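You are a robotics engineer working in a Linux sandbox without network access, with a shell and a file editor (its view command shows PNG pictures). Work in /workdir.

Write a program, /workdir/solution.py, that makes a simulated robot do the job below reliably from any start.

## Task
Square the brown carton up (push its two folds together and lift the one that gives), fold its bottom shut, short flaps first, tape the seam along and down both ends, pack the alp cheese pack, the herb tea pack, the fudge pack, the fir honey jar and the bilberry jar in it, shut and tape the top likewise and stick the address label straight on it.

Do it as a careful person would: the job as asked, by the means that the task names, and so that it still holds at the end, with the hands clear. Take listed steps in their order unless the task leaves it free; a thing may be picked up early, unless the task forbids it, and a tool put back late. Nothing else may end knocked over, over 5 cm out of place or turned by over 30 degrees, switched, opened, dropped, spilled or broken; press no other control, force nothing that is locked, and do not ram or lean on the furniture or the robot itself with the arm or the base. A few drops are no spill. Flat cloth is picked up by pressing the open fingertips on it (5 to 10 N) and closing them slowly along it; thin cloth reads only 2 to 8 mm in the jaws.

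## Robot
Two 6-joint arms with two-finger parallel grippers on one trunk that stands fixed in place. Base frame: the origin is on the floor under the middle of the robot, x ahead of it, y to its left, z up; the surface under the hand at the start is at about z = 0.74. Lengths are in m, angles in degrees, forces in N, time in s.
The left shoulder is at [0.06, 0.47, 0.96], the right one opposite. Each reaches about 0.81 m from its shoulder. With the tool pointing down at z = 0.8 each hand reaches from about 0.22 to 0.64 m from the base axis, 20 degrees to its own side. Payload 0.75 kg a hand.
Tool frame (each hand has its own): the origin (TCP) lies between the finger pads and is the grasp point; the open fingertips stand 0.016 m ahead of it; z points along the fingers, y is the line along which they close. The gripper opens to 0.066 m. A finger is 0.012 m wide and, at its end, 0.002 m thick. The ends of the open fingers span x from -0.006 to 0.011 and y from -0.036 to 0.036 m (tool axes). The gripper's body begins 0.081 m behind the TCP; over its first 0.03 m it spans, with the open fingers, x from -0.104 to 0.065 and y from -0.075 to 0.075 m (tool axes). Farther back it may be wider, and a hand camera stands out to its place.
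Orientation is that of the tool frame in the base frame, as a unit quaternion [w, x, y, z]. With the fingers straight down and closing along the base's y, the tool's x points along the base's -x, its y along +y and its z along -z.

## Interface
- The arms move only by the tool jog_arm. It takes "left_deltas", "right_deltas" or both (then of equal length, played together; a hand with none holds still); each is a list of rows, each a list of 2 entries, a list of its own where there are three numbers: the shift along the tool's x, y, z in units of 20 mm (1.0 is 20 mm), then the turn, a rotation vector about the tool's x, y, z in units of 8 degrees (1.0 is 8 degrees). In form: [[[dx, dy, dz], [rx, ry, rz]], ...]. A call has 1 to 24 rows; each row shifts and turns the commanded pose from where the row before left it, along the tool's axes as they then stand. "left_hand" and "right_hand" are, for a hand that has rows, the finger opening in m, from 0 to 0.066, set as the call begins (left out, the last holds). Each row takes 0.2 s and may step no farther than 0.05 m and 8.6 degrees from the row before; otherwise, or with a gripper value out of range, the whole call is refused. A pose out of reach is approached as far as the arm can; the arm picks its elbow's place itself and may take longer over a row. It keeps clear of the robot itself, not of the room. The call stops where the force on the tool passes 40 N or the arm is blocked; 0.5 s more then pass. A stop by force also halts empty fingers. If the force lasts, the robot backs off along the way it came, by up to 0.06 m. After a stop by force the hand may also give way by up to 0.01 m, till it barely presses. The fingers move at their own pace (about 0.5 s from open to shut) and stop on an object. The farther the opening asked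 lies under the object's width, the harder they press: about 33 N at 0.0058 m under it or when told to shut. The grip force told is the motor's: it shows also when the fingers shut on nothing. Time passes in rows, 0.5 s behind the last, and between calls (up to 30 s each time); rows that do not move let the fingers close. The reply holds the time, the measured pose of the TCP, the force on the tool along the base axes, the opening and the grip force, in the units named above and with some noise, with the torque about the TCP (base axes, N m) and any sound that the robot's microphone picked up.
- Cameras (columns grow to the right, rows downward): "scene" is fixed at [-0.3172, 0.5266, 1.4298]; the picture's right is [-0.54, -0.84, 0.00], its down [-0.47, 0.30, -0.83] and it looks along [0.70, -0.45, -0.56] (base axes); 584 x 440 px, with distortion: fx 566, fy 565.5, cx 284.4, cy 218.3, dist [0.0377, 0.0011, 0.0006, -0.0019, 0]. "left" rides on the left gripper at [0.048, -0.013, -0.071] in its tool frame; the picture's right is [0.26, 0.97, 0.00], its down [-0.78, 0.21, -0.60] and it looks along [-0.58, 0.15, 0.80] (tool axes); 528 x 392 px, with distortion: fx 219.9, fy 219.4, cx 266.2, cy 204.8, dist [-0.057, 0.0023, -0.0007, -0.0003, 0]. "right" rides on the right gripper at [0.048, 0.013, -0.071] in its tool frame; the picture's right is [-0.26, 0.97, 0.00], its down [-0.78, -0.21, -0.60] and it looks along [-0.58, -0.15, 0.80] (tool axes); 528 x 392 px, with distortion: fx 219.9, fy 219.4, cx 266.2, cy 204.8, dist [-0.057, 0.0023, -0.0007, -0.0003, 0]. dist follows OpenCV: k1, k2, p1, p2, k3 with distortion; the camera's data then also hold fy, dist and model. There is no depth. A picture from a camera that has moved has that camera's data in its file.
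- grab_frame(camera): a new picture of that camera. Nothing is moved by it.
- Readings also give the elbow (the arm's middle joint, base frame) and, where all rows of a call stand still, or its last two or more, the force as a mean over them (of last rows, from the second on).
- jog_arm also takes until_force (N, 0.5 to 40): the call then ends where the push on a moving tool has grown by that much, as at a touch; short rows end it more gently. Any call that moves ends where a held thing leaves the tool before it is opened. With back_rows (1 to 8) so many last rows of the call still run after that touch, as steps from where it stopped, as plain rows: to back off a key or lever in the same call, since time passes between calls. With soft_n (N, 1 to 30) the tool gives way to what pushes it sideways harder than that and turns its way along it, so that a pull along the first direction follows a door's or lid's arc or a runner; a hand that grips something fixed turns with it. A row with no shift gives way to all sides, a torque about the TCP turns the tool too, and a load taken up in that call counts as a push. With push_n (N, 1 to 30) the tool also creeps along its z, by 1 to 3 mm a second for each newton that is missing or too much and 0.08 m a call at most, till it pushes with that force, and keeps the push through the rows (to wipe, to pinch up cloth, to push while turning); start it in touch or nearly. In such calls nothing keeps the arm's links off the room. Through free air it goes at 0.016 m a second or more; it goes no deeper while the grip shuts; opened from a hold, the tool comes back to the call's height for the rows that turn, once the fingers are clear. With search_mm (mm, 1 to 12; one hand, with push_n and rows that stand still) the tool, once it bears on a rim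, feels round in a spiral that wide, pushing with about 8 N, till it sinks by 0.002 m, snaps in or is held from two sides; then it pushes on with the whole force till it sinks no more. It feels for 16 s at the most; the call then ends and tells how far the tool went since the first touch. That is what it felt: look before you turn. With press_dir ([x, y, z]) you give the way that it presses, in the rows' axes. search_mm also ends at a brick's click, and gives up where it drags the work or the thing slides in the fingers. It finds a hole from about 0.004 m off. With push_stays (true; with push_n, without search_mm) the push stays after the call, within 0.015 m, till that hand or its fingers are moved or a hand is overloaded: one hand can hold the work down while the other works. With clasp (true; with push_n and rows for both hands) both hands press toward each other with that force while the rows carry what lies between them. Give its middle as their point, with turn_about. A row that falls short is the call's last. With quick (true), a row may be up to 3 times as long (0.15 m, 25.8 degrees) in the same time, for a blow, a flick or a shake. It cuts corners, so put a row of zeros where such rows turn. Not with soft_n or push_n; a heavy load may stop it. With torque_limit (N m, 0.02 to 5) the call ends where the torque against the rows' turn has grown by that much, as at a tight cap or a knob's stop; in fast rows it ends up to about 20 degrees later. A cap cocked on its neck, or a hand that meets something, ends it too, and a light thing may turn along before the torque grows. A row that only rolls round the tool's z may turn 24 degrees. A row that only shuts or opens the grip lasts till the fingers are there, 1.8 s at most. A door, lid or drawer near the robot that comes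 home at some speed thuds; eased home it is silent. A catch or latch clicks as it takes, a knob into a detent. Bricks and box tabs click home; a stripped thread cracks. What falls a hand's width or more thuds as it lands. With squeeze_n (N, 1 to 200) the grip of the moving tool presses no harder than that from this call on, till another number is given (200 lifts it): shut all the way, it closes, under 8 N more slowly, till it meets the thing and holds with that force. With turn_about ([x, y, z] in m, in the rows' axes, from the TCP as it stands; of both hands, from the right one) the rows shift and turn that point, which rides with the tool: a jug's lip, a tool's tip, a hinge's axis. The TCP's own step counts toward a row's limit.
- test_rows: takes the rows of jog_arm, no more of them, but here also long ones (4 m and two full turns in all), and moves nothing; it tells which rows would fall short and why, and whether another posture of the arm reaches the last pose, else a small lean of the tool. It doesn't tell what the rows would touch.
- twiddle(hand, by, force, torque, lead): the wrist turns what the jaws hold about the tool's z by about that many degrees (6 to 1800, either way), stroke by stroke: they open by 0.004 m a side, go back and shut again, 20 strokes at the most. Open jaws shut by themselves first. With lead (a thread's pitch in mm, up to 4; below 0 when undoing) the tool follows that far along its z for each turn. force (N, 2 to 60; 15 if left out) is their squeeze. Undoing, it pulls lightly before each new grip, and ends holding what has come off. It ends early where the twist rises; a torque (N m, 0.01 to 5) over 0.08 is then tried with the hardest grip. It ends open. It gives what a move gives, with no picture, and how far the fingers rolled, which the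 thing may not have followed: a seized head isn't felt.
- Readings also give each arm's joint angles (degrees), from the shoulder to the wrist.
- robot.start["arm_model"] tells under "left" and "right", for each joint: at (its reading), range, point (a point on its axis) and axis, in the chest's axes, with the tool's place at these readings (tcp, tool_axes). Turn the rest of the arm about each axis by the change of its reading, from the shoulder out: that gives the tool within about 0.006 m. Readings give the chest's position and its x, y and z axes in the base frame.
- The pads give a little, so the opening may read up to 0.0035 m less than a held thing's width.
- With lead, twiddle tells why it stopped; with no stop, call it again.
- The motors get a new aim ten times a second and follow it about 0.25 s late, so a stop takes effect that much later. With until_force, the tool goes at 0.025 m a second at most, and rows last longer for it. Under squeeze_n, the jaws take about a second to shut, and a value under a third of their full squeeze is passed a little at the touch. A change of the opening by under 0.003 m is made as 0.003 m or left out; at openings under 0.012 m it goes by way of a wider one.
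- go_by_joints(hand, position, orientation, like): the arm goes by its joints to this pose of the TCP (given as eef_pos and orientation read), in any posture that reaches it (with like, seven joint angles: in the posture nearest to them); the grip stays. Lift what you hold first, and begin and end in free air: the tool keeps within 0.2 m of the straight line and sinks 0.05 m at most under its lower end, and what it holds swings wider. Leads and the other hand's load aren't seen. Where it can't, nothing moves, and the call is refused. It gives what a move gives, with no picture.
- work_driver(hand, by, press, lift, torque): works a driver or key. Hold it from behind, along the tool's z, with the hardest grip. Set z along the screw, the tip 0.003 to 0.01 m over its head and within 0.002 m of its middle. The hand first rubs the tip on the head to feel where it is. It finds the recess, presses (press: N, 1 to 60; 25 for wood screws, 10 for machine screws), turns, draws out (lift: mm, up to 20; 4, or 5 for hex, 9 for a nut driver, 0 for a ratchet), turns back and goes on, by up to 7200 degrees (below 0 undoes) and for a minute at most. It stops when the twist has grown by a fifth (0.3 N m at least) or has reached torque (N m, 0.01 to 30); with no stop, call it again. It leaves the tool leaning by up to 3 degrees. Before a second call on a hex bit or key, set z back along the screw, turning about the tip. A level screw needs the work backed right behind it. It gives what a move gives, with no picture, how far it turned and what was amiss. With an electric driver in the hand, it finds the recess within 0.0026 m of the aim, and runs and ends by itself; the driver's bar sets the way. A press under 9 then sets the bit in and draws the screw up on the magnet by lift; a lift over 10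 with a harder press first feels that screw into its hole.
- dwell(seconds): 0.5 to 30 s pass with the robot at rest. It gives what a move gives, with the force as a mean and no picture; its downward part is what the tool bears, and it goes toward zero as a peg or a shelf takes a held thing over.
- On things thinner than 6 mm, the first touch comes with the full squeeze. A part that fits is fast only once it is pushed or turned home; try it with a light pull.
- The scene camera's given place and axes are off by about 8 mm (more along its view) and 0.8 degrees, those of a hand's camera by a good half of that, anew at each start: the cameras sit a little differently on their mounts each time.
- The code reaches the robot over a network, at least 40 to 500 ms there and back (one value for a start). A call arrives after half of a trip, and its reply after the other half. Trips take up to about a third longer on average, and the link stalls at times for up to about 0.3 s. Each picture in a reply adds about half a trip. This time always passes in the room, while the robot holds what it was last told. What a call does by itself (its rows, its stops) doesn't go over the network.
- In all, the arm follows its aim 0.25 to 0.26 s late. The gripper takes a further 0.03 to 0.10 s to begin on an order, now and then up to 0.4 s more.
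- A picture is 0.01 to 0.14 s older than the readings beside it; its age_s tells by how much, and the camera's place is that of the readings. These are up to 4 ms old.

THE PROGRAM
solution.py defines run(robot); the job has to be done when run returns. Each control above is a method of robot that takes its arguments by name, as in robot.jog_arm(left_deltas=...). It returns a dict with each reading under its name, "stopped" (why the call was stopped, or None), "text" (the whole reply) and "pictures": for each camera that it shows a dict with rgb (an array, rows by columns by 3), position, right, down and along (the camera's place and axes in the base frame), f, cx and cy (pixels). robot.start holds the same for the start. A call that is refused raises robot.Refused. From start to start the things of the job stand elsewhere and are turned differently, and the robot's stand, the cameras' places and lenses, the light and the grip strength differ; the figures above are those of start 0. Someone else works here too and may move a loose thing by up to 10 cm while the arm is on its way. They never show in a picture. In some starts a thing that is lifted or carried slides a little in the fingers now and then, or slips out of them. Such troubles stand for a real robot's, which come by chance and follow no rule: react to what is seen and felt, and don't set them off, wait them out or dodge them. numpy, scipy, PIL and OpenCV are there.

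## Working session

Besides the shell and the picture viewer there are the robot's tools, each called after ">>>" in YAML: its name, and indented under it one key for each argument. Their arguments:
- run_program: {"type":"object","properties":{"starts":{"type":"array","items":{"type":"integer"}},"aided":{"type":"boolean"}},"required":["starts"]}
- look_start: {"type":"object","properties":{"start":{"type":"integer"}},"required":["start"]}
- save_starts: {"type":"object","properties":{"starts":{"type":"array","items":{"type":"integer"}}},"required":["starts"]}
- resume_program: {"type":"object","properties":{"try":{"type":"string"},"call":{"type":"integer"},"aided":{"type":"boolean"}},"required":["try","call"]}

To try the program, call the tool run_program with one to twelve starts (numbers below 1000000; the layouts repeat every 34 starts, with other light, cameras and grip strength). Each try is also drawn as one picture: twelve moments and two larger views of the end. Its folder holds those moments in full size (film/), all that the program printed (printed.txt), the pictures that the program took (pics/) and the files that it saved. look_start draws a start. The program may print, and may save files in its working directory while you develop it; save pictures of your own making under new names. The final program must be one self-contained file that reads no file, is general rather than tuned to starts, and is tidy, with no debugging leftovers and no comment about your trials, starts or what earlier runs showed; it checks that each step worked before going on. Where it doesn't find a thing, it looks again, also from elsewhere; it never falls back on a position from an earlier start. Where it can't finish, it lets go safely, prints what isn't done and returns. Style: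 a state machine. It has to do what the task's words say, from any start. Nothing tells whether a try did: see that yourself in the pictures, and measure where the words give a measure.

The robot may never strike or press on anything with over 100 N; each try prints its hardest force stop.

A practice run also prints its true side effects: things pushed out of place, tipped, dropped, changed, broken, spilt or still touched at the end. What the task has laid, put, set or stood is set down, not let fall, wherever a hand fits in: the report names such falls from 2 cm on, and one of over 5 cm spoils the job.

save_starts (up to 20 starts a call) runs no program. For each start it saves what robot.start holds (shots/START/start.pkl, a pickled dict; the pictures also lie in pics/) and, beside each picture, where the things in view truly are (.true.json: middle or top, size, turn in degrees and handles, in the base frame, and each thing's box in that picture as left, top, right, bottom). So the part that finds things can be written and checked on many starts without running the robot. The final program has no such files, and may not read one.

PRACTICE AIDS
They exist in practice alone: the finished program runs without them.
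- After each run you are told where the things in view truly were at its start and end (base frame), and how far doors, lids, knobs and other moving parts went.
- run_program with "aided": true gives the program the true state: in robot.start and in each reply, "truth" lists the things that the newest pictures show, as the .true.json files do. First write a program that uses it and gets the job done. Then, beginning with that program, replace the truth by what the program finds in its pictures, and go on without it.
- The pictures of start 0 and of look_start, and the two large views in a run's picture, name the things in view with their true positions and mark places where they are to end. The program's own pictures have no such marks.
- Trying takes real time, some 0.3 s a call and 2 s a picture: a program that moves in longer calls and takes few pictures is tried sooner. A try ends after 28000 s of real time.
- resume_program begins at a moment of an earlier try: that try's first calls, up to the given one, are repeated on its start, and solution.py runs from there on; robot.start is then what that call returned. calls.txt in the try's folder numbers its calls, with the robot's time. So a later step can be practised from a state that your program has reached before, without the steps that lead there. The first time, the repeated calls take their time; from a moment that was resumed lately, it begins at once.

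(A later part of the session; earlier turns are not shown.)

```bash
cd /workdir; cat src/dev.py; cat exp/g.py exp/j.py; grep -n "GUN\b\|^ROLL\|^GUN\|def tape_gun\|def address_label" -A0 src/p3_things.py; sed -n '/^ROLL/,/^def goods/p' src/p3_things.py | head -60; cat runs/113_start227/printed.txt | tail -30
```

```text
# ================================================================ development wrapper
import pickle, time, traceback, io, os
np.set_printoptions(precision=3, suppress=True, linewidth=200)
class Tap:
    def __init__(s, robot):
        s.robot, s.start, s.Refused, s.n, s.truth, s.shots, s.last, s.fresh = robot, robot.start, robot.Refused, 0, {}, [], robot.start, []
        s.keep(robot.start)
    def keep(s, r):
        if 'truth' in r: s.fresh = r['truth']
        for t in r.get('truth') or []: s.truth[t['name']] = dict(t, n=s.n)
        if 'left_eef_pos' in r: s.last = r
    def __getattr__(s, name):
        f = getattr(s.robot, name)
        def call(**k):
            r = f(**k); s.n += 1; s.keep(r)
            if 'left_eef_pos' in r: LOG.append(dict(n=s.n, t=r['time'], truth=r.get('truth'), stopped=r['stopped'], heard=r.get('heard'), text=' '.join(f'{x}: {r[x]}' for x in r if 'reach' in x), **{h: dict(pos=r[h+'_eef_pos'], quat=r[h+'_orientation'], q=r[h+'_joint angles'], F=r[h+'_contact_force'], gap=r[h+'_finger_gap'], aim=a.aim.copy(), off=a.offsets.copy(), push=a.push.copy()) for h, a in zip(('left','right'), BODY[0].arms)}))
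            if name == 'jog_arm' and LOG[-1]['text']: print('      REACH', s.n, LOG[-1]['text'][:300])
            if name == 'grab_frame':
                b = BODY[0]
                s.shots.append(dict(n=s.n, cam=k['camera'], truth=r.get('truth'), read=[a.read.copy() for a in b.arms], gap=[b.opening(a) for a in b.arms], load=[a.load for a in b.arms], offsets=[a.offsets.copy() for a in b.arms]))
            return r
        return call
class Dump(pickle.Pickler):
    def persistent_id(s, o):
        if isinstance(o, Tap): return 'tap'
        if isinstance(o, type) and globals().get(o.__name__) is o and o.__module__ == Tap.__module__: return o.__name__
class Load(pickle.Unpickler):
    def persistent_load(s, name): return TAP[0] if name == 'tap' else globals()[name]
TAP, BODY, LOG, VERBOSE = [], [], [], False
_init = Body.__init__
def _body(s, robot): BODY[:] = [s]; _init(s, robot)
Body.__init__ = _body
def run(robot):
    TAP[:] = [Tap(robot)]; t0 = time.time()
    try: main(TAP[0])
    except Exception as e: print('EXC', repr(e)[:300], [(f.name, f.lineno) for f in traceback.extract_tb(e.__traceback__)][2:])
    pickle.dump(TAP[0].shots, open('shots.pkl', 'wb')); pickle.dump(LOG, open('log.pkl', 'wb')); print(f'calls {TAP[0].n} real {time.time()-t0:.0f}s cpu {time.process_time():.0f}s'); print(' ' * 6000)

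def say(*a): print(f'[{TAP[0].n} {BODY[0].reply["time"]:.0f}s]',' '.join(' '.join(map(str,a)).split()).replace('[ ','[').replace('. ',' ').replace('.]',']'))
def wall(): return ([t['now'] for t in TAP[0].fresh if t['name'] in('brown carton left wall','brown carton right wall')]+[None])[0]
def true_box():
    T={t['name'][13:]:t for t in TAP[0].fresh or [] if t['name'].startswith('brown carton')}
    V={'back bottom flap':(-.056,0,.08675),'front bottom flap':(-.056,0,-.08675),'back top flap':(.056,0,.08675),'front top flap':(.056,0,-.08675),
       'left bottom flap':(-.052,.12175,0),'right bottom flap':(-.052,-.12175,0),'left top flap':(.052,.12175,0),'right top flap':(.052,-.12175,0)}
    a=[(V[k],T[k]['pivot']) for k in V if k in T]
    if len(a)<3: return 'unseen'
    m=np.array([x[0] for x in a]); w=np.array([x[1] for x in a]); R=Rotation.align_vectors(w-w.mean(0),m-m.mean(0))[0].as_matrix(); c=w.mean(0)-R@m.mean(0)
    ax=[t['axis'] for k,t in T.items() if k[:4] in('back','fron') and 'flap' in k]
    return f"{c} az {wrap(azimuth(vec(*ax[0]))-90,180)+90 if ax else 0:.0f} up {R[2,0]:.2f} "+' '.join(f"{k[0]}{k.split()[1][0].upper()}{t['now']:.0f}" for k,t in sorted(T.items()) if 'now' in t and abs(t['now'])>1.5)
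_found=Carton.found
def found(s,views,*a):
    c,r=_found(s,views,*a); say('  box',c.frame[:3,3],f'az {wrap(azimuth(c.frame[:3,0])-90,180)+90:.0f} sh {c.shear:.0f}',c.upper.round(),f'sup {r.support:.2f}','| true',true_box())
    FITS.append(dict(n=TAP[0].n,k=len(views),frame=c.frame,shear=c.shear,upper=c.upper.copy(),lower=c.lower,before=(s.frame,s.shear,s.upper.copy()),args=a)); return c,r
Carton.found=found; FITS=[]
_find=Thing.find
def find(s,views,*a,**k):
    ok=_find(s,views,*a,**k); t=TAP[0].truth.get(s.name if 'gun' not in s.name else 'red tape gun')
    if len(views)<10 or not ok: say('  thing',s.name,ok and s.place,t and (t['centre'],t.get('yaw')))
    return ok
Thing.find=find
def drive(robot,resume=None,until='done',state=None,fix=None):
    if resume:
        robot.n=resume[1]; job=Load(open(f'/workdir/runs/{resume[0]}/snap_{resume[1]}.pkl','rb')).load(); BODY[:]=[job.body]
        for a in job.arms:
            for k,v in Arm(a.name).__dict__.items(): a.__dict__.setdefault(k,v)
        if not hasattr(job,'fields'):
            st=pickle.load(open(f"/workdir/shots/{int(resume[0].split('start')[1])%34}/start.pkl",'rb')); b=Body.__new__(Body); b.left,b.right=b.arms=Arm('left'),Arm('right'); b.sounds=[]; b.note(st)
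            job.fields={a:View(Camera(a.name,c),st['pictures'][a.name],[c],[OPEN]) for a,c in zip(job.arms,b.arms)}
        if state: job.state=state
        if fix: fix(job)
    else: job=Job(robot)
    for v in job.fields.values(): v.rgb=v.brightness=v.roughness=None
    try:
        while job.state not in(until,'done'):
            Dump(open(f'snap_{robot.n}.pkl','wb')).dump(job); say(job.state); job.step()
        Dump(open(f'snap_{robot.n}.pkl','wb')).dump(job); say('end')
    finally:
        pickle.dump(dict(fits=FITS,offsets=[a.offsets for a in job.arms],cams=[(c.correction,c.table_colour) for c in job.cameras.values()]),open('extra.pkl','wb'))
    return job
def true_carton(job):
    T={t['name'][13:]:t for t in TAP[0].fresh or [] if t['name'].startswith('brown carton')}
    V={'back bottom flap':(-.056,0,.08675),'front bottom flap':(-.056,0,-.08675),'back top flap':(.056,0,.08675),'front top flap':(.056,0,-.08675),
       'left bottom flap':(-.052,.12175,0),'right bottom flap':(-.052,-.12175,0),'left top flap':(.052,.12175,0),'right top flap':(.052,-.12175,0)}
    P={'':(0,0,-.08675),'back wall':(0,0,.08675),'left wall':(0,.12175,0),'right wall':(0,-.12175,0)}
    a=[(V[k],T[k]['pivot']) for k in V if k in T]+[(P[k],T[k]['centre']) for k in P if k in T]
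    if len(a)<3: return None
    m=np.array([x[0] for x in a]); w=np.array([x[1] for x in a]); R=Rotation.align_vectors(w-w.mean(0),m-m.mean(0))[0].as_matrix(); c=w.mean(0)-R@m.mean(0)
    x=R[:,1]*np.sign(R[:,1]@job.carton.frame[:3,0]); z=R[:,0]*np.sign(R[:,0]@job.carton.frame[:3,2])
    return pose(c,np.column_stack([x,np.cross(z,x),z]))
def true_gun_frame(job):
    t=[t for t in TAP[0].fresh or [] if t['name']=='red tape gun']
    if not t: return None
    t=t[0]; c=vec(*t['centre']); v=c-vec(*t['handles'][0]); y=-job.right.where[:3,1]
    R=Rotation.align_vectors([unit(v),y],[unit(vec(0.094,0.0163,0)),Y],weights=[10,1])[0].as_matrix()
    return pose(c-R@vec(-0.141,0.051,0.029),R)
def true_gun(job):
    G,C=true_gun_frame(job),true_carton(job)
    if G is None or C is None: return 'unseen'
    b=within(job.carton.frame,carry(job.right.where@job.held,ROLLER))-TOP*Z
    fl=[round(t['now']) for t in TAP[0].fresh if 'flap' in t['name'] and t['name'][13:17] in('back','fron') and ('top' if job.upright else 'bottom') in t['name']]
    return f"true {((within(C,carry(G,ROLLER))-TOP*Z)*1000).round()} own {(b*1000).round()} box {(C[:3,3]*1000).round()} {azimuth(C[:3,0]):.0f} {min(fl+[99])} F {(job.body.force(job.right)@C[:3,:3]).round()} {(job.body.force(job.left)@C[:3,:3]).round()}"
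def mark(job): Dump(open(f'snap_{TAP[0].n}.pkl','wb')).dump(job); say('mark')
def true_thing(job, thing):
    t=[t for t in (job.snap('left','right','scene') and 0 or TAP[0].truth.values()) if t['name']==thing.name and t['n']>TAP[0].n-3]; C=true_carton(job)
    if not t or C is None: return 'unseen'
    return f"{(within(C,vec(*t[0]['centre']))*1000).round()} yaw {wrap(t[0].get('yaw',0)-azimuth(C[:3,0]),180):.0f} box {(C[:3,3]*1000).round()} {azimuth(C[:3,0]):.0f} { {k:v for k,v in t[0].items() if k not in ('name','box','centre','yaw','n','size')} }"
def true_label(job):
    t=[t for t in TAP[0].fresh or [] if t['name']=='address label']; C=true_carton(job)
    if C is None: C=job.carton.frame
    if not t: return 'unseen'
    return f"{((within(C,vec(*t[0]['centre']))-TOP*Z)*1000).round()} yaw {wrap(t[0].get('yaw',0)+90-azimuth(C[:3,0]),180):.0f} tilt {t[0].get('tilt')} {t[0].get('foot_top_z')}"
def hover(job, thing, above):
    job.travel({job.left: above}, {job.left: OPEN}); c=replace(thing)
    ok=_find(c, job.snap('left'), job.cells_round(thing, 0.02), job.hiders(thing), 0.95)
    return f"{ok} {((c.place-thing.place)*(1000,1000,1)).round(1)}"
def main(robot): drive(robot, until='make_room')
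def main(robot): drive(robot)
238:ROLL, ROLLER, ROLLER_RADIUS = vec(-0.112, 0.061, 0), vec(-0.006, 0.001, 0.029), 0.012
239:GUN = np.concatenate([
--
247:GUN_PARTS = (((-0.296, 0.022, 0), (-0.165, 0.047, 0.047)), ((-0.167, 0.01, 0), (-0.057, 0.095, 0.058)),
--
251:def tape_gun():
--
253:    return Thing("tape gun", "red", face, GUN, vec(-0.296, -0.015, 0), vec(0.015, 0.117, 0.058), range(-60, 61, 4),
--
262:def address_label():
ROLL, ROLLER, ROLLER_RADIUS = vec(-0.112, 0.061, 0), vec(-0.006, 0.001, 0.029), 0.012
GUN = np.concatenate([
    cuboid((-0.294, 0.0235, 0.012), (-0.165, 0.0445, 0.046)),
    placed(pose(ROLL), cylinder(0.0545, 0.004, 0.054)), placed(pose(ROLL), disc(0, 0, 0.004, 0.0545)),
    placed(pose(ROLLER), cylinder(ROLLER_RADIUS, -0.026, 0.027)), disc(*ROLLER[:2], 0.002, ROLLER_RADIUS),
    [((-0.06, 0.075, 0.005), (0.043, -0.08, 0), (0, 0, 0.048)),                 # the tape on its way to the roller
     ((-0.186, 0.075, 0.002), (0.106, 0, 0), (0, -0.058, 0)),                   # the side plate
     ((-0.003, 0.01, 0.002), (-0.077, 0.065, 0), (-0.1, 0, 0)),
     ((-0.186, 0.017, 0.002), (0.18, -0.02, 0), (0, 0.013, 0))]])
GUN_PARTS = (((-0.296, 0.022, 0), (-0.165, 0.047, 0.047)), ((-0.167, 0.01, 0), (-0.057, 0.095, 0.058)),
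             ((-0.146, 0.005, 0), (-0.078, 0.116, 0.058)), ((-0.08, -0.015, 0), (0.015, 0.045, 0.058)))


def tape_gun():
    face = np.concatenate([plate((-0.294, 0.023), (-0.165, 0.045, 0.05)), disc(*ROLL[:2], 0.05, 0.048)])
    return Thing("tape gun", "red", face, GUN, vec(-0.296, -0.015, 0), vec(0.015, 0.117, 0.058), range(-60, 61, 4),
                 parts=GUN_PARTS)


# The label's frame has x along the label, from its free end toward the feeder's back.
FEEDER = 0.075
LABEL = plate((-0.057, -0.038), (0.057, 0.038, 0))


def address_label():
    face = placed(pose(FEEDER * Z), LABEL)
    return Thing("address label", "white", face, face, vec(-0.035, -0.062, 0), vec(0.087, 0.062, FEEDER),
                 range(-60, 61, 6), "white")


def near(point, radius):
    """The cells of the grid round a point."""
    return np.linalg.norm(GRID[..., :2] - point[:2], axis=-1) < radius


def table_top(views):
    """How far ahead the table begins, and the cells of the grid that lie on it."""
    table, ahead, across = plan_view(views, "table", TABLE) > 0.5, GRID[:, 0, 0], GRID[0, :, 1]
    edge = np.percentile(ahead[np.argmax(table[:, table.any(0) & (np.abs(across) < 0.55)], 0)], 25)
    spanned = across[table[np.abs(ahead - edge - 0.15) < 0.15].mean(0) > 0.3]
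    return edge, np.outer(ahead > edge, (across >= spanned.min()) & (across <= spanned.max()))


def leaflet_block(views, beyond):
    """The room that the leaflet takes up at the back of the table, found from the largest patch of white there."""
    white = np.uint8((plan_view(views, "white", TABLE + 0.005) > 0.5) & (GRID[..., 0] > beyond) & (np.abs(GRID[..., 1]) < 0.45))
    patches = cv2.connectedComponents(white)[1]
    largest = np.bincount(patches[white > 0], minlength=1).argmax()
    cells = GRID[cv2.morphologyEx(white * (patches == largest), cv2.MORPH_OPEN, np.ones((1, 17))) > 0]
    foot = cells[:, 0].min() if len(cells) else GRID[-1, 0, 0]
    return Block.spanning((0, -0.36, -0.1), (0.2, 0.36, 0.31), pose((foot - 0.01, 0, TABLE), spin(Y, 22)))
While trying to take up the tape gun: the arm stopped: stopped in row 13 (right hand): the held thing left the tool; the commanded pose is now the measured one.
While trying to take up the tape gun: the arm stopped: stopped in row 5 (right hand): the force on the tool passed its limit at 48 N (the readings are from after the stop); the commanded pose is now the measured one.
While trying to take up the tape gun: the arm stopped: stopped in row 5 (right hand): the force on the tool passed its limit at 40 N (the readings are from after the stop); the commanded pose is now the measured one.
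While trying to take up the tape gun: the arm stopped: stopped in row 5 (right hand): the force on the tool passed its limit at 56 N (the readings are from after the stop); the commanded pose is now the measured one.
While trying to take up the tape gun: the arm stopped: stopped in row 5 (right hand): the force on the tool passed its limit at 40 N (the readings are from after the stop); the commanded pose is now the measured one.
Giving up at the carton's bottom, with 0 of 5 goods packed. Not done: take up the tape gun, and all that follows it.
```

```bash
cd /workdir; ls runs/113_start227 runs/113_start227/film | head -40; ls runs/113_start227/pics | grep png | tail -14 | tr '\n' ' '; sed -n 175,186p src/p6_shut.py; sed -n '/def tidy_gun/,/^$/p' src/p7_pack.py src/p8_label.py; grep -n "find_gun\|take_gun\|shift_gun" src/p*.py
```

```text
runs/113_start227:
calls.txt
film
film.png
pics
printed.txt
solution.py

runs/113_start227/film:
00_0s.png
01_30s.png
02_76s.png
03_105s.png
04_156s.png
05_209s.png
06_274s.png
07_303s.png
08_333s.png
09_348s.png
10_372s.png
11_395s.png
249_scene.png 251_left.png 252_right.png 253_scene.png 260_right.png 261_scene.png 263_left.png 264_right.png 265_scene.png 272_right.png 273_scene.png 275_left.png 276_right.png 277_scene.png             raise Trouble("the long flaps don't stay down")
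        self.carton.upper[::2] = 89

    def hold_gun(self, held):
        """Notes how the tape gun sits in the right hand, or that it has left it."""
        self.held = held
        self.right.hold(*() if held is None else (held, GUN_BALLS, GUN_WEIGHT, 96))
        self.right.push_point = FINGERTIP * Z if held is None else carry(held, ROLLER)

    def lose_gun(self):
        """Notes that the tape gun has slipped out of the hand, to be sought below it."""
        frame = self.right.where @ self.held
    def tidy_gun(self):
        """Brings the tape gun back to where it belongs if it lies too far off, and first makes room for it."""
        for _ in range(3):
            off = np.linalg.inv(self.gun_home.block.frame) @ self.gun.block.frame
            say('gun off', off[:2, 3], azimuth(off[:3, 0]))
            if np.linalg.norm(off[:2, 3]) < 0.04 and abs(azimuth(off[:3, 0])) < 26:
                return
            self.find_gun()
            start = self.carton.frame
            shifts = vec(*itertools.product(np.arange(-2, 7) / 100, np.arange(0, 13) / 100, [0]))
            frames = [shifted(start, shift) for shift in shifts]
            outlines, costs = footprints(frames), self.standing_costs(frames) + [effort(shift) for shift in shifts]
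            gun, costs = min(((gun, costs + cost + crowding(outlines, gun_room(gun))) for gun, cost in self.homes()),
                             key=lambda home: home[1].min())
            if shifts[costs.argmin()].any():
                self.slide(frames[costs.argmin()])
            self.shift_gun(gun.place)
        raise Trouble("the tape gun does not stay where it is put")

src/p5_setup.py:232:    def find_gun(self):
src/p5_setup.py:241:    def shift_gun(self, place):
src/p5_setup.py:243:            self.take_gun(0)
src/p5_setup.py:248:    def take_gun(self, roll):
src/p5_setup.py:293:        self.find_gun()
src/p5_setup.py:307:        self.shift_gun(aside)
src/p6_shut.py:200:            self.find_gun()
src/p6_shut.py:202:                self.shift_gun(self.gun_place()[0])
src/p6_shut.py:203:            self.take_gun(180)
src/p7_pack.py:137:            self.find_gun()
src/p7_pack.py:146:            self.shift_gun(gun.place)
```

```bash
cd /workdir; sed -n '/^class Body/,$p' src/p1_arm.py | head -230
```

```text
class Body:
    """Moves the two arms and keeps their readings."""

    def __init__(self, robot):
        self.robot = robot
        self.left, self.right = self.arms = Arm("left"), Arm("right")
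        self.sounds = []
        self.note(robot.start)
        for arm in self.arms:
            self.adopt(arm)

    def other(self, arm):
        return self.right if arm is self.left else self.left

    def note(self, reply):
        self.reply = reply
        if reply.get("heard"):
            self.sounds.append(str(reply["heard"]))
        for arm in self.arms:
            w, x, y, z = reply[arm.name + "_orientation"]
            frame = pose(reply[arm.name + "_eef_pos"], Rotation.from_quat([x, y, z, w]).as_matrix())
            arm.read = arm.joints(frame)[0]

    @staticmethod
    def adopt(arm):
        """Takes the measured pose as the commanded one, as the robot does after a stop."""
        arm.sent, arm.aim = arm.read.copy(), arm.read + arm.offsets
        arm.drift, arm.push = np.zeros(6), np.zeros(3)

    def opening(self, arm):
        return self.reply[arm.name + "_finger_gap"]

    def force(self, arm):
        return vec(*self.reply[arm.name + "_contact_force"])

    def play(self, tracks, rest=1, push=None, gaps=None, **options):
        """Follows rows of joint angles, leading the soft joints by their friction and by the push wanted."""
        count = len(next(iter(tracks.values())))
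        states = {}
        for arm, track in tracks.items():
            force = vec(*(push or {}).get(arm, arm.push))
            aim, drift, rows = arm.aim, arm.drift, [np.r_[arm.sent, arm.aim, arm.drift, arm.push]]
            for k, q in enumerate(track, 1):
                now = arm.push + (force - arm.push) * k / count
                drift, aim = np.clip(drift + (q - aim) / 0.15, -1, 1), q
                rows.append(np.r_[q - arm.offsets + JOINT_FRICTION * drift + arm.give(q, now + arm.weight * Z), q, drift, now])
            states[arm] = np.array(rows)
        parts = np.ones(count)
        for arm, rows in states.items():
            frames = arm.tool(rows[:, :6])
            parts = np.maximum.reduce([parts, np.linalg.norm(np.diff(frames[:, :3, 3], axis=0), axis=1) / 0.042,
                                       np.linalg.norm(turn_between(frames[:-1], frames[1:]), axis=1) / 7.8])
        marks = np.r_[0, np.concatenate([k + np.arange(1, n + 1) / n for k, n in enumerate(np.ceil(parts))]),
                      [count] * rest]
        for arm, rows in states.items():
            states[arm] = np.column_stack([np.interp(marks, np.arange(count + 1), column) for column in rows.T])
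        for arm, gap in (gaps or {}).items():
            options[arm.name + "_hand"] = arm.gap = float(gap)
        for first in range(0, len(marks) - 1, 24):
            self.send({arm: rows[first:first + 25] for arm, rows in states.items()}, options)

    def send(self, states, options):
        deltas = {}
        for arm, rows in states.items():
            frames = arm.tool(rows[:, :6])
            shifts = np.einsum("nij,ni->nj", frames[:-1, :3, :3], np.diff(frames[:, :3, 3], axis=0))
            turns = turn_between(frames[:-1], frames[1:])
            deltas[arm.name + "_deltas"] = np.stack([shifts / 0.02, turns / 8], 1).tolist()
            arm.sent, arm.aim, arm.drift, arm.push = np.split(rows[-1], [6, 12, 18])
        self.note(self.robot.jog_arm(**deltas, **options))
        short = any("out of reach" in key for key in self.reply)
        if short or self.reply["stopped"]:
            for arm in states:
                self.adopt(arm)
                arm.shunned += [arm.aim] if short else []
            raise Trouble("a pose was out of reach" if short else f"the arm stopped: {self.reply['stopped']}")

    def move(self, ways, step=0.025, turn=6.0, rows=1, **options):
        """Goes in straight lines through one or more tool poses for each arm, the arms in step."""
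        ways = {arm: np.concatenate([[arm.target], np.reshape(way, (-1, 4, 4))]) for arm, way in ways.items()}
        counts = rows
        for way in ways.values():
            counts = np.maximum(counts, np.maximum(np.linalg.norm(np.diff(way[:, :3, 3], axis=0), axis=1) / step,
                                                   np.linalg.norm(turn_between(way[:-1], way[1:]), axis=1) / turn))
        counts = np.ceil(counts - 1e-6)
        tracks = {}
        for arm, way in ways.items():
            frames = np.concatenate([between(a, b, np.arange(1, n + 1) / n) for a, b, n in zip(way, way[1:], counts)])
            tracks[arm], margins = arm.joints(frames)
            jumps = np.abs(np.diff(np.vstack([arm.aim, tracks[arm]]), axis=0))
            if margins.min() < min(-3, arm.joints(way[0])[1] - 1) or jumps.max() > 60:
                raise Trouble(f"the {arm.name} arm can't follow its way")
        self.play(tracks, **options)

    def stay(self, *arms, **options):
        self.move({arm: arm.target for arm in arms}, **options)

    def grip(self, arm, gap, **options):
        self.stay(arm, gaps={arm: gap}, rest=4, **options)

    def feel(self, directions, limit, stride=0.004):
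        """Moves hands on till each meets something, and leaves them just touching. Tells how far each went."""
        def resistance(arm):
            return (1500 * (arm.target - arm.where)[:3, 3] - self.force(arm)) @ directions[arm]

        starts = {arm: arm.target for arm in directions}
        idle = {arm: np.clip(resistance(arm), 0, 7) for arm in directions}
        for _ in range(int(limit / stride) + 3):
            free = [arm for arm in directions if resistance(arm) < idle[arm] + 12]
            if not free:
                break
            self.move({arm: shifted(arm.target, stride * directions[arm]) for arm in free})
        else:
            raise Trouble("a hand did not meet what it felt for")
        gone = {arm: ((arm.where - starts[arm])[:3, 3] @ way) * way for arm, way in directions.items()}
        self.move({arm: shifted(starts[arm], gone[arm]) for arm in directions}, rest=0)
        return gone

    def settle(self, *arms):
        """In free air, learns how far each arm sags under its command, to make up for it from now on."""
        for arm in arms:
            arm.sent = arm.sent + 0.7 * np.clip(arm.read + arm.offsets - arm.aim, -3, 3)

    def trim(self, *arms, tolerance=0.0015):
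        """In free air, moves the hands on till they are measured where they were told to go."""
        for _ in range(2):
            goals = {arm: arm.target for arm in arms if np.linalg.norm(
                carry(arm.where, arm.push_point) - carry(arm.target, arm.push_point)) > tolerance}
            for arm in goals:
                error = np.clip(arm.read + arm.offsets - arm.aim, -4, 4)
                arm.aim, arm.sent = arm.aim + error, arm.sent + error
            if goals:
                self.move(goals, rest=1)

    def travel(self, goals, blocks, gaps=None):
        """Takes the arms to tool poses (or joint angles) by routes that keep clear of the blocks and each other."""
        goals = {arm: goal if goal.ndim == 1 else arm.joints(goal)[0] for arm, goal in goals.items()}
        gaps = gaps or {}
        if any(arm.joints(arm.tool(q))[1] < -3 or q[2] < 16 for arm, q in goals.items()):
            raise Trouble("a goal is out of reach")
        for order in itertools.permutations(goals):
            routes, standing = {}, {arm: arm.aim for arm in self.arms}
            for arm in order:
                other = self.other(arm)
                route = find_route(arm, goals[arm], blocks, other.balls(standing[other]), gaps.get(arm))
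                if route is None:
                    break
                routes[arm], standing[arm] = route, goals[arm]
            else:
                break
        else:
            raise Trouble("no clear route")
        lines = {arm: joint_line(route, 0.035) for arm, route in routes.items()}
        count = max(map(len, lines.values()))
        even = {arm: line[np.minimum(np.arange(count), len(line) - 1)] for arm, line in lines.items()}
        together = len(even) == 1 or self.left.apart(even[self.left], self.right.balls(even[self.right])).min() > 0.025
        for batch in [even] if together else [{arm: line} for arm, line in lines.items()]:
            self.play({arm: line[1:] for arm, line in batch.items()}, rest=2,
                      push={arm: np.zeros(3) for arm in batch}, gaps={arm: gaps[arm] for arm in batch if arm in gaps})
            self.settle(*batch)
```

```bash
cd /workdir; python3 -c "
import cv2,numpy as np
a=[cv2.resize(cv2.imread('runs/113_start227/pics/'+f+'.png'),(528,392)) for f in ('272_right','276_right')]
cv2.imwrite('tmp/m.png',np.hstack(a))"; cat tools/dry.py | head -70; ls shots | wc -l
```

```text
"""dry.py starts... : the whole job with perfect tracking and no perception, to find planning failures"""
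import sys; sys.path.insert(0,'/workdir/tools')
exec(open('/workdir/tools/off.py').read())
import traceback
QUIET=os.environ.get('V') is None
_say=say
def say(*a):
    if not QUIET: _say(*a)
true_box=wall=lambda *a:''; true_gun=true_thing=true_label=lambda *a:''
class Refused(Exception): pass
def dry(st,jitter=0):
    c=fake(st,Job); b=c.body; c.robot=types.SimpleNamespace(Refused=Refused); rng=np.random.default_rng(st+100*jitter); notes=[]; c.gun_home=None
    if os.environ.get('N'):
        g=np.random.default_rng(st+1000*int(os.environ['N'])); common=vec(*g.normal(0,0.006,2),0)
        c.flat=c.flat+common+g.normal(0,1,3)*(0.001,0.001,0.4); c.edge+=common[0]+g.normal(0,0.005); c.fixed[0].frame=shifted(c.fixed[0].frame,X*(common[0]+g.normal(0,0.008)))
        for t in c.loose: t.place=t.place+common+g.normal(0,1,3)*(0.002,0.002,0.6*(not t.is_jar))
    c.table=GRID[...,0]>c.edge
    c.minm=99
    def send(states,options):
        for arm,rows in states.items():
            m=arm.joints(arm.tool(rows[:,:6]))[1].min(); c.minm=min(c.minm,m)
            arm.sent,arm.aim,arm.drift,arm.push=np.split(rows[-1],[6,12,18]); arm.read=arm.aim.copy()
        b.reply['time']+=0.2*len(rows)+0.6; b.sounds.append('rip')
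    b.send=send; b.reply=dict(time=0); b.force=lambda arm:-1.5*arm.push*(arm is b.right); b.feel=lambda d,*a:{arm:-0.004*Z for arm in d}
    for a in c.arms: a.read=a.aim=SURVEY[-1].copy(); a.sent=a.aim.copy()
    def opening(arm):
        if arm.gap>0: return arm.gap
        if c.taken and arm is c.left: return 2*c.taken.high[1]
        return 0.02 if arm is c.right else 0.003
    b.opening=opening; c.snap=lambda *n:[None]*len(n); c.confirm=lambda *a:None
    def find_lying():
        centre=c.carton.frame[:3,3] if c.carton else on_table(*c.flat)[:3,3]; c.look_round(centre,0.36)
        if c.carton: c.carton=Carton(c.carton.frame,91); c.flat=flat_of(c.carton)
    c.find_lying=find_lying
    def find_carton(*a,**k):
        if jitter and c.moved: c.carton.frame=pose(c.carton.frame[:3,3]+(*rng.normal(0,0.004,2),0),spin(Z,rng.normal(0,1.5))@c.carton.frame[:3,:3])
        c.moved=False
    c.find_carton=find_carton; c.moved=False
    def flap_angle(s,views,flap,angles):
        if flap%2==0 and c.state=='fold_short_flaps' and not c.upright and s.upper[flap]>60 and jitter%2: return 76
        return s.upper[flap]
    Carton.flap_angle=flap_angle; Thing.find=lambda s,*a:True
    globals()['fit']=lambda views,model,colour,start,*a,**k:Fit(vec(*start),0,0.9,99)
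    globals()['stripe_contrast']=lambda v,f,p,n:np.ones(len(p))
    def round_edge(stages,force,passed):
        for s in stages:
            c.roll([s],force,rest=0)
            if s[0]>0.146 or s[0]<0 and s[1]>0.01: return True
    c.round_edge=round_edge
    _roll=c.roll
    def roll(stages,*a,**k):
        c.swerve=-0.8*wrist_flex(stages[-1][2]); return _roll(stages,*a,**k)
    c.roll=roll
    _sl=c.slide; c.slide=lambda g:(notes.append('slide'),_sl(g))[1]
    _pa=c.put_aside; c.put_aside=lambda:(notes.append('aside:'+c.taken.name[:4]),_pa())[1]
    c.fallback=False; _sq=c.squaring_place
    def sq(*m): c.fallback=not m; return _sq(*m)
    c.squaring_place=sq
    c.state='gather'; f0=c.flat.copy(); t0=time.process_time()
    while c.state!='done':
        s=c.state; c.minm=99; c.moved=s in('stand_up','turn_over','fold_long_flaps','splay'); say('##',s)
        try: nxt=getattr(c,s)()
        except Trouble as e:
            notes.append(f"FAIL {s}{int(c.upright)}/{c.packed}: {e} {[f.name for f in traceback.extract_tb(e.__traceback__)][2:5]}"); break
        if c.minm<-5: notes.append(f'{s}{int(c.upright)} m{c.minm:.0f}')
        if s=='make_room' and (c.flat!=f0).any(): notes.append(f'drag{((c.flat-f0)*(100,100,1)).round()}'.replace('. ',' '))
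        if s=='make_room':
            r=room(flat_outline(c.flat)+0.02*Z,c.gun.blocks)
            if r<0: notes.append(f'OVERLAP{r*1000:.0f}')
            if c.fallback: notes.append('FALLBACK')
34
```

View /workdir/tmp/m.png

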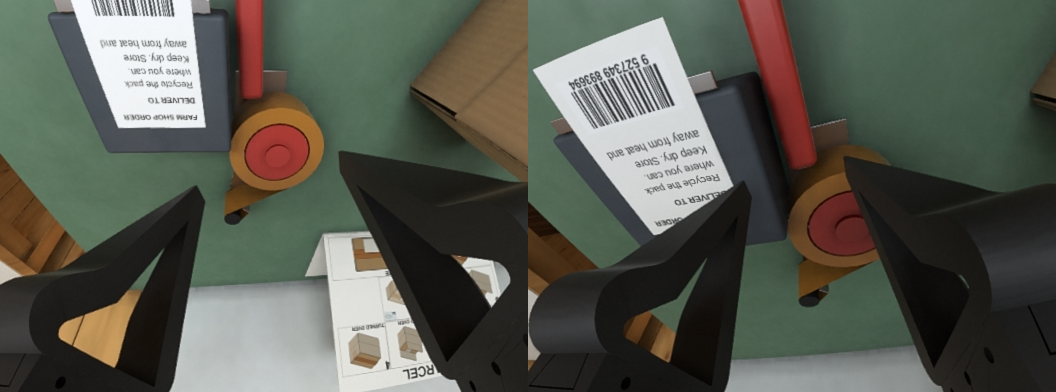

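```bash
cd /workdir; sed -n '1,/^def find_route/p' src/p1_arm.py | sed -n '/HAND\|FINGER/,$p' | head -150; sed -n '/^class Thing/,/^def goods/p' src/p3_things.py | head -75; tail -15 tools/dry.py; cat tools/off.py | head -50
```

```text
UPPER_ARM, FOREARM, HAND, ELBOW_BEND = 0.30594, 0.3, 0.2, 11.31
WRIST_REACH = 0.601
# The wrist stays bent to one side, because rows can't pass through its straight position.
JOINT_LOW = vec(-168, -98, 8, -168, 10, -168)
JOINT_HIGH = vec(168, 66, 172, 168, 121, 168)
JOINT_LEVER = np.radians(vec(0.5, 0.5, 0.4, 0.2, 0.2, 0.12))
JOINT_FRICTION = vec(0.1, 0.95, 0.48, 0.15, 0.15, 0.1)
JOINT_STIFFNESS = vec(160, 170, 150, 70, 45, 6)
FINGERTIP = 0.016
OPEN = 0.066
DOWN = axes_from(-Z, Y)
FINGER_RINGS = vec(0.001, 0.011, 0.023, 0.038, 0.055, 0.075)
TIP_BALLS = 12
HAND_BALLS = np.array([(0, y, -0.092, 0.02) for y in (-0.058, -0.03, 0, 0.03, 0.058)]
                      + [(0.05, y, -0.086, 0.017) for y in (-0.012, 0.012)]
                      + [(-0.082, 0, -0.12, 0.03), (-0.04, 0, -0.125, 0.026)]
                      + [(0, 0, z, 0.036) for z in (-0.128, -0.165, -0.2)])
NO_LOAD = np.zeros((0, 4))
ROBOT_BLOCKS = [Block.spanning((-0.3, -0.64, 0.6), (0.18, 0.64, 0.83)),
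                Block.spanning((-0.26, -0.06, 0.8), (-0.14, 0.06, 1.8))]


def at_tip(point, axes):
    """The tool pose with the fingertips at a point."""
    return pose(point - FINGERTIP * axes[:, 2], axes)


def leaning(degrees, toward):
    """Tool axes, pointing down but for a lean toward an azimuth, the jaws closing in the plane of the lean."""
    return spin(Z, toward + 90) @ spin(X, degrees) @ DOWN


class Arm:
    """One arm: its kinematics, its shape and what it was last told."""

    def __init__(self, name):
        self.name = name
        self.mirror = -1 if name == "left" else 1
        self.shoulder = vec(0.06, -0.47 * self.mirror, 0.96)
        self.offsets = np.zeros(6)      # true joint angles less their readings
        self.read = np.zeros(6)         # the joint angles that the motors report
        self.aim = np.zeros(6)          # the true joint angles wanted
        self.sent = np.zeros(6)         # the command that is to bring them about
        self.drift = np.zeros(6)        # the way that each joint last moved
        self.push = np.zeros(3)         # the force that the hand is to exert
        self.push_point = FINGERTIP * Z
        self.gap = OPEN
        self.shunned = []               # joint angles at which the robot would not go on
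        self.hold()

    def hold(self, frame=pose(axes=DOWN), balls=NO_LOAD, weight=0.0, max_tilt=120):
        """Notes what the hand holds: its frame in the tool's, balls round it, its weight and how far its z may tip."""
        self.load = np.c_[carry(frame, balls[:, :3]), balls[:, 3]]
        self.weight, self.upward, self.max_tilt = weight, frame[:3, 2], max_tilt

    def chain(self, q):
        """The elbow, the wrist, and the axes of the base, the forearm and the tool."""
        base = spin(Z, self.mirror * q[..., 0])
        elbow = self.shoulder + UPPER_ARM * (base @ spin(Y, q[..., 1] + ELBOW_BEND))[..., 2]
        fore = base @ spin(Y, q[..., 1] + q[..., 2])
        tool = fore @ spin(Z, self.mirror * q[..., 3]) @ spin(Y, q[..., 4]) @ spin(Z, self.mirror * q[..., 5])
        return elbow, elbow + FOREARM * fore[..., 2], base, fore, tool

    def tool(self, q):
        _, wrist, _, _, axes = self.chain(q)
        return pose(wrist + HAND * axes[..., 2], axes)

    def joints(self, frames):
        """Joint angles for tool poses, and how far inside its range the arm stays (degrees or mm)."""
        frames = np.asarray(frames)
        span = frames[..., :3, 3] - HAND * frames[..., :3, 2] - self.shoulder
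        reach = np.linalg.norm(span, axis=-1)
        fold = np.degrees(np.arccos(np.clip(
            (reach ** 2 - UPPER_ARM ** 2 - FOREARM ** 2) / (2 * UPPER_ARM * FOREARM), -1, 1)))
        upper = np.degrees(np.arccos(span[..., 2] / reach)
                           - np.arctan2(FOREARM * sin(fold), UPPER_ARM + FOREARM * cos(fold)))
        m = np.swapaxes(spin(Z, azimuth(span)) @ spin(Y, upper + fold), -1, -2) @ frames[..., :3, :3]
        q = np.stack([self.mirror * azimuth(span), upper - ELBOW_BEND, fold + ELBOW_BEND,
                      self.mirror * azimuth(m[..., :, 2]), np.degrees(np.arccos(np.clip(m[..., 2, 2], -1, 1))),
                      self.mirror * np.degrees(np.arctan2(m[..., 2, 1], -m[..., 2, 0]))], -1)
        return q, np.minimum(np.minimum(q - JOINT_LOW, JOINT_HIGH - q).min(-1), 1000 * (WRIST_REACH - reach))

    def drawn_in(self, frame):
        """A tool pose, shifted toward the shoulder as far as is needed to bring it well within reach."""
        span = frame[:3, 3] - HAND * frame[:3, 2] - self.shoulder
        return shifted(frame, -unit(span) * max(np.linalg.norm(span) + 0.012 - WRIST_REACH, 0))

    def leaned_in(self, frame, lever):
        """A tool pose, leaned toward the shoulder about a point so far below it, as is needed to bring it well within reach."""
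        foot = frame[:3, 3] - lever * Z
        poses = pose(foot, spin(np.cross(Z, self.shoulder - foot), np.arange(16))) @ shifted(frame, -foot)
        return poses[np.argmax(np.minimum(self.joints(poses)[1], 12))]

    def give(self, q, force):
        """How far the joints yield when the hand exerts a force."""
        elbow, wrist, base, fore, tool = self.chain(q)
        point = wrist + tool @ (HAND * Z + self.push_point)
        axes = [self.mirror * Z, base[:, 1], base[:, 1], self.mirror * fore[:, 2],
                (fore @ spin(Z, self.mirror * q[3]))[:, 1], self.mirror * tool[:, 2]]
        pivots = np.array([self.shoulder, self.shoulder, elbow, wrist, wrist, wrist])
        return np.degrees(np.cross(axes, point - pivots) @ force / JOINT_STIFFNESS)

    def hand_balls(self, gap, load):
        """Balls (x, y, z, radius) that fill the hand and its load, in the tool frame, fingertips first."""
        radius = np.minimum(0.001 + 0.195 * FINGER_RINGS, 0.012)
        width = np.minimum(0.006 + 0.39 * FINGER_RINGS, 0.03) - radius
        fingers = [(a * w, b * (gap / 2 + r), FINGERTIP - d, r)
                   for d, r, w in zip(FINGER_RINGS, radius, width) for a in (-1, 1) for b in (-1, 1)]
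        return np.vstack([fingers, HAND_BALLS, load])

    def balls(self, q, gap=None, load=None):
        """Centres and radii of balls that fill the arm, for each row of joint angles. The upper arm's come last."""
        hand = self.hand_balls(self.gap if gap is None else gap, self.load if load is None else load)
        elbow, wrist, _, _, tool = self.chain(np.atleast_2d(q))
        centres = [wrist[:, None] + (hand[:, :3] + HAND * Z) @ np.swapaxes(tool, 1, 2),
                   wrist[:, None] + vec(0.15, 0.3, 0.45, 0.6, 0.8)[:, None] * (elbow - wrist)[:, None],
                   elbow[:, None] + vec(0, 0.25, 0.5, 0.75, 1)[:, None] * (self.shoulder - elbow)[:, None],
                   np.broadcast_to(self.shoulder - 0.08 * Z, (len(tool), 1, 3))]
        return np.concatenate(centres, 1), np.r_[hand[:, 3], [0.038] * 5, 0.055, 0.045, 0.045, 0.045, 0.08, 0.1]

    def apart(self, q, other, gap=None):
        """The room left to the balls of the other arm, for each row of joint angles."""
        centres, radii = self.balls(q, gap)
        distances = np.linalg.norm(centres[:, :, None] - other[0][:, None], axis=-1)
        return (distances - radii[:, None] - other[1]).min((1, 2)) - 0.008

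    def rooms(self, q, blocks, other=None, gap=None, touching=False):
        """The room between the arm and each obstacle, for each row of joint angles.

        other holds the balls of the other arm. With touching, the fingertips and the load don't count.
        """
        centres, radii = self.balls(q, gap)
        moving = np.arange(len(radii) - 6)
        if touching:
            moving = np.r_[TIP_BALLS:len(moving) - 5 - len(self.load), moving[-5:]]
        points, sizes = centres[:, moving], radii[moving]
        room = [(block.distance(points) - sizes).min(1) for block in blocks + ROBOT_BLOCKS]
        room.append((points[..., 2] - TABLE - sizes).min(1))
        own = np.linalg.norm(points[:, :-5, None] - centres[:, None, -5:], axis=-1)
        room.append((own - sizes[:-5, None] - radii[-5:]).min((1, 2)) - 0.008)
        if other is not None:
            room.append(self.apart(q, other, gap))
        return np.array(room)

    def clearance(self, *arguments):
        return self.rooms(*arguments).min(0)

    @property
    def where(self):
        """The tool's pose as measured."""
class Thing:
    """Something that stands on the table: how it looks, how big it is and where it was last seen."""
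    name: str
    colour: str
    face: np.ndarray        # the level part of it that has this colour
    shape: np.ndarray
    low: np.ndarray         # two corners of a cuboid round it
    high: np.ndarray
    yaws: range
    outline: str = "anything"
    parts: tuple = ()       # smaller cuboids that fit it better
    squeeze: float = 15.0   # how hard it may be gripped
    place: np.ndarray = None
    slipped: bool = False   # whether it has fallen from a hand, and may have come to rest in any way
    toppled: bool = False

    @property
    def is_jar(self):
        return len(self.yaws) == 1

    def frame_at(self, place):
        return on_table(*place) @ (TOPPLED if self.toppled else np.eye(4))

    @property
    def frame(self):
        return self.frame_at(self.place)

    @property
    def block(self):
        return Block.spanning(self.low, self.high, self.frame)

    @property
    def centre(self):
        return self.block.frame[:3, 3]

    @property
    def blocks(self):
        return [Block.spanning(low, high, self.frame) for low, high in self.parts] or [self.block]

    def moved(self, move):
        """The thing after a shift, and a turn about its middle."""
        swing = spin(Z, self.place[2]) - spin(Z, self.place[2] + move[2])
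        return replace(self, place=self.place + move + swing @ (self.low + self.high) / 2)

    def find(self, views, region, hiders=(), least=0.55):
        """Looks for the thing over some cells of the grid and keeps its place. Tells whether it showed well enough."""
        best = least
        for outline, share in dict.fromkeys(((self.outline, 1), (self.colour, 1), (self.outline, 0.4))):
            cells = region
            for _ in range(3):
                *guess, score = spot(views, self.colour, outline, self.face, self.yaws, 0.015, cells, share)
                if score < 0.15:
                    break
                result = fit(views, lambda values: placed(on_table(*values), self.shape), self.outline, guess,
                             (0.015, 0.015, 1e-3 if self.is_jar else 15), 0.012, 0.005, hiders, creases=True)
                if result.support + score / 2 > best:
                    best, self.place = result.support + score / 2, result.values
                if best > 1.02:
                    return True
                cells = cells & ~near(vec(*guess), 0.04)
        return best > least

    def find_toppled(self, views, region, hiders):
        """Tells whether a jar shows on its side, and keeps its place then. The lid's rim has its colour, the neck has not."""
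        def tint(frame, height):
            points = carry(frame, [0.025 * heading(angle) + height * Z for angle in range(135, 226, 9)])
            like, clear = np.concatenate([view.seen(self.colour, points) for view in views], 1)
            return like @ clear / (clear.sum() + 3)

        centre = spot(views, "anything", "anything", disc(0, 0, 0.035, 0.027), [0], 0.015, region)[:2]
        best, self.toppled = 0.88, False
        for yaw in range(0, 360, 30):
            result = fit(views, lambda values: placed(on_table(*values) @ TOPPLED, self.shape), "anything", (*centre, yaw),
                         (0.015, 0.015, 15), 0.012, 0.005, hiders, creases=True)
            frame = on_table(*result.values) @ TOPPLED
        if s=='make_room':
            r=room(flat_outline(c.flat)+0.02*Z,c.gun.blocks)
            if r<0: notes.append(f'OVERLAP{r*1000:.0f}')
            if c.fallback: notes.append('FALLBACK')
        if s=='peel_label' and c.pinch[:2]!=(-65,35): notes.append(str(c.pinch))
        if s=='place_for_taping': f=c.carton.frame; notes.append(f"({f[0,3]*100:.0f},{f[1,3]*100:.0f},{azimuth(f[:3,0]):.0f} c{c.taping_costs([f])[0]:.1f} s{c.standing_costs([f])[0]:.1f} g{crowding(footprints([f]),gun_room(c.gun))[0]:.1f})")
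        if s in('make_room','return_gun','tidy_gun') and (s!='return_gun' or c.upright):
            off=np.linalg.inv(c.gun_home.block.frame)@c.gun.block.frame; t=f"gun{np.linalg.norm(off[:2,3])*100:.1f}/{azimuth(off[:3,0]):.0f}"
            if t!='gun0.0/0' and t!='gun0.0/-0' and (s!='tidy_gun' or t!=lastg): notes.append(s[0]+t)
            lastg=t
        if s==os.environ.get('U'): break
        order=[*STATES,'done']; c.state=nxt or order[order.index(s)+1]
    print(st,f'{time.process_time()-t0:.0f}s',*notes,flush=True); return c
if __name__=='__main__':
    for st in sys.argv[1:]: dry(int(st),int(os.environ.get('J',0)))
"""offline access to a run's pictures"""
import sys,glob,json,pickle,time,os
exec(''.join(open(f).read() for f in sorted(glob.glob('/workdir/src/p[0-9]_*.py'))))
np.set_printoptions(precision=3,suppress=True,linewidth=220)
def rawpic(f):
    d=json.load(open(f[:-4]+'.json')); d['rgb']=cv2.imread(f)[...,::-1].copy(); return d
class Rig:
    def __init__(s,run):
        s.dir=f'/workdir/runs/{run}'; s.shots=pickle.load(open(s.dir+'/shots.pkl','rb'))
        files=sorted((f for f in glob.glob(s.dir+'/pics/*.png') if not os.path.basename(f).startswith('000_')),key=lambda f:int(os.path.basename(f).split('_')[0]))
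        s.files=files[len(files)-len(s.shots):]
        s.arms=[Arm('left'),Arm('right')]; s.cams=[Camera('left',s.arms[0]),Camera('right',s.arms[1]),Camera('scene')]
        s.truth={t['name']:t for e in s.shots for t in e['truth'] or []}
    def view(s,k):
        e=s.shots[k]
        for a,q,l in zip(s.arms,e['read'],e['load']): a.read=q; a.load=l
        v=View([c for c in s.cams if c.name==e['cam']][0],rawpic(s.files[k]),s.arms,e['gap']); v.truth={t['name']:t for t in e['truth'] or []}; v.n=e['n']; return v
def flat_true(T):
    c=T['brown carton']; a=c['yaw']+90; return np.r_[(vec(*c['centre'])-0.085*heading(a+90))[:2],a]
def draw(v,shapes,colour=None,col=(255,0,255)):
    im=v.rgb[...,::-1].copy()
    if colour: im=(im*(0.35+0.65*v.likeness(colour)[...,None])).astype(np.uint8)
    im[(v.open==0)&(np.indices(v.open.shape).sum(0)%4==0)]=(160,60,0)
    for sh in shapes:
        f,p,w=rim_marks(sh,0.006); loc=placed(np.linalg.inv(v.frame()),sh); P=np.einsum('nk,nkj->nj',p,loc[f]); u=v.pixels(P)
        ok=(P[:,2]>0.02)&(first_hit(loc,v.rays(u))>P[:,2]-0.006)
        for x,y in u[ok]:
            if 0<=x<im.shape[1]-1 and 0<=y<im.shape[0]-1: cv2.circle(im,(int(round(x*8)),int(round(y*8))),7,col,-1,cv2.LINE_AA,3)
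    return im
def sheet(ims,cols,scale=0.6,name='/workdir/tmp/m.png'):
    w,h=int(528*scale),int(392*scale); ims=[cv2.resize(i,(w,h),interpolation=cv2.INTER_AREA) for i in ims]; ims+=[ims[0]*0]*(-len(ims)%cols)
    cv2.imwrite(name,np.vstack([np.hstack(ims[i:i+cols]) for i in range(0,len(ims),cols)]))
def survey(st):
    cal=pickle.load(open('/workdir/tmp/cal.pkl','rb'))[st]; r=Rig(f'044_start{st}')
    for a,o in zip(r.arms,cal[0]): a.offsets=o
    for c,(k,t) in zip(r.cams,cal[1]): c.correction,c.table_colour=k,t
    r.V=[r.view(k) for k in range(len(r.shots))]; r.flat=cal[2]; r.fix=on_table(*cal[2])@np.linalg.inv(on_table(*flat_true(r.truth))); return r
def crop(v,shapes,centre,size=0.2,out=380,colour=None):
    loc=within(v.frame(),centre); u=v.pixels(loc); k=out/(2*size*v.focus[0]/np.linalg.norm(loc)); M=np.array([[k,0,out/2-k*u[0]],[0,k,out/2-k*u[1]]])
    im=v.rgb[...,::-1]
    if colour: im=(im*(0.35+0.65*v.likeness(colour)[...,None])).astype(np.uint8)
    im=cv2.warpAffine(np.ascontiguousarray(im),M,(out,out),flags=cv2.INTER_CUBIC)
    for sh in shapes:
        f,p,w=rim_marks(sh,size/35); L=placed(np.linalg.inv(v.frame()),sh); P=np.einsum('nk,nkj->nj',p,L[f]); q=v.pixels(P)
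        ok=(P[:,2]>0.02)&(first_hit(L,v.rays(q))>P[:,2]-0.004)
        for x,y in np.clip(q[ok]*k+M[:,2],-99,9999): cv2.circle(im,(int(x*8),int(y*8)),7,(255,255,0),-1,cv2.LINE_AA,3)
    return im
def tiles(ims,cols,name='/workdir/tmp/m.png'):
    ims=list(ims)+[ims[0]*0]*(-len(ims)%cols); cv2.imwrite(name,np.vstack([np.hstack(ims[i:i+cols]) for i in range(0,len(ims),cols)]))
def nearest(V,p,n):
```

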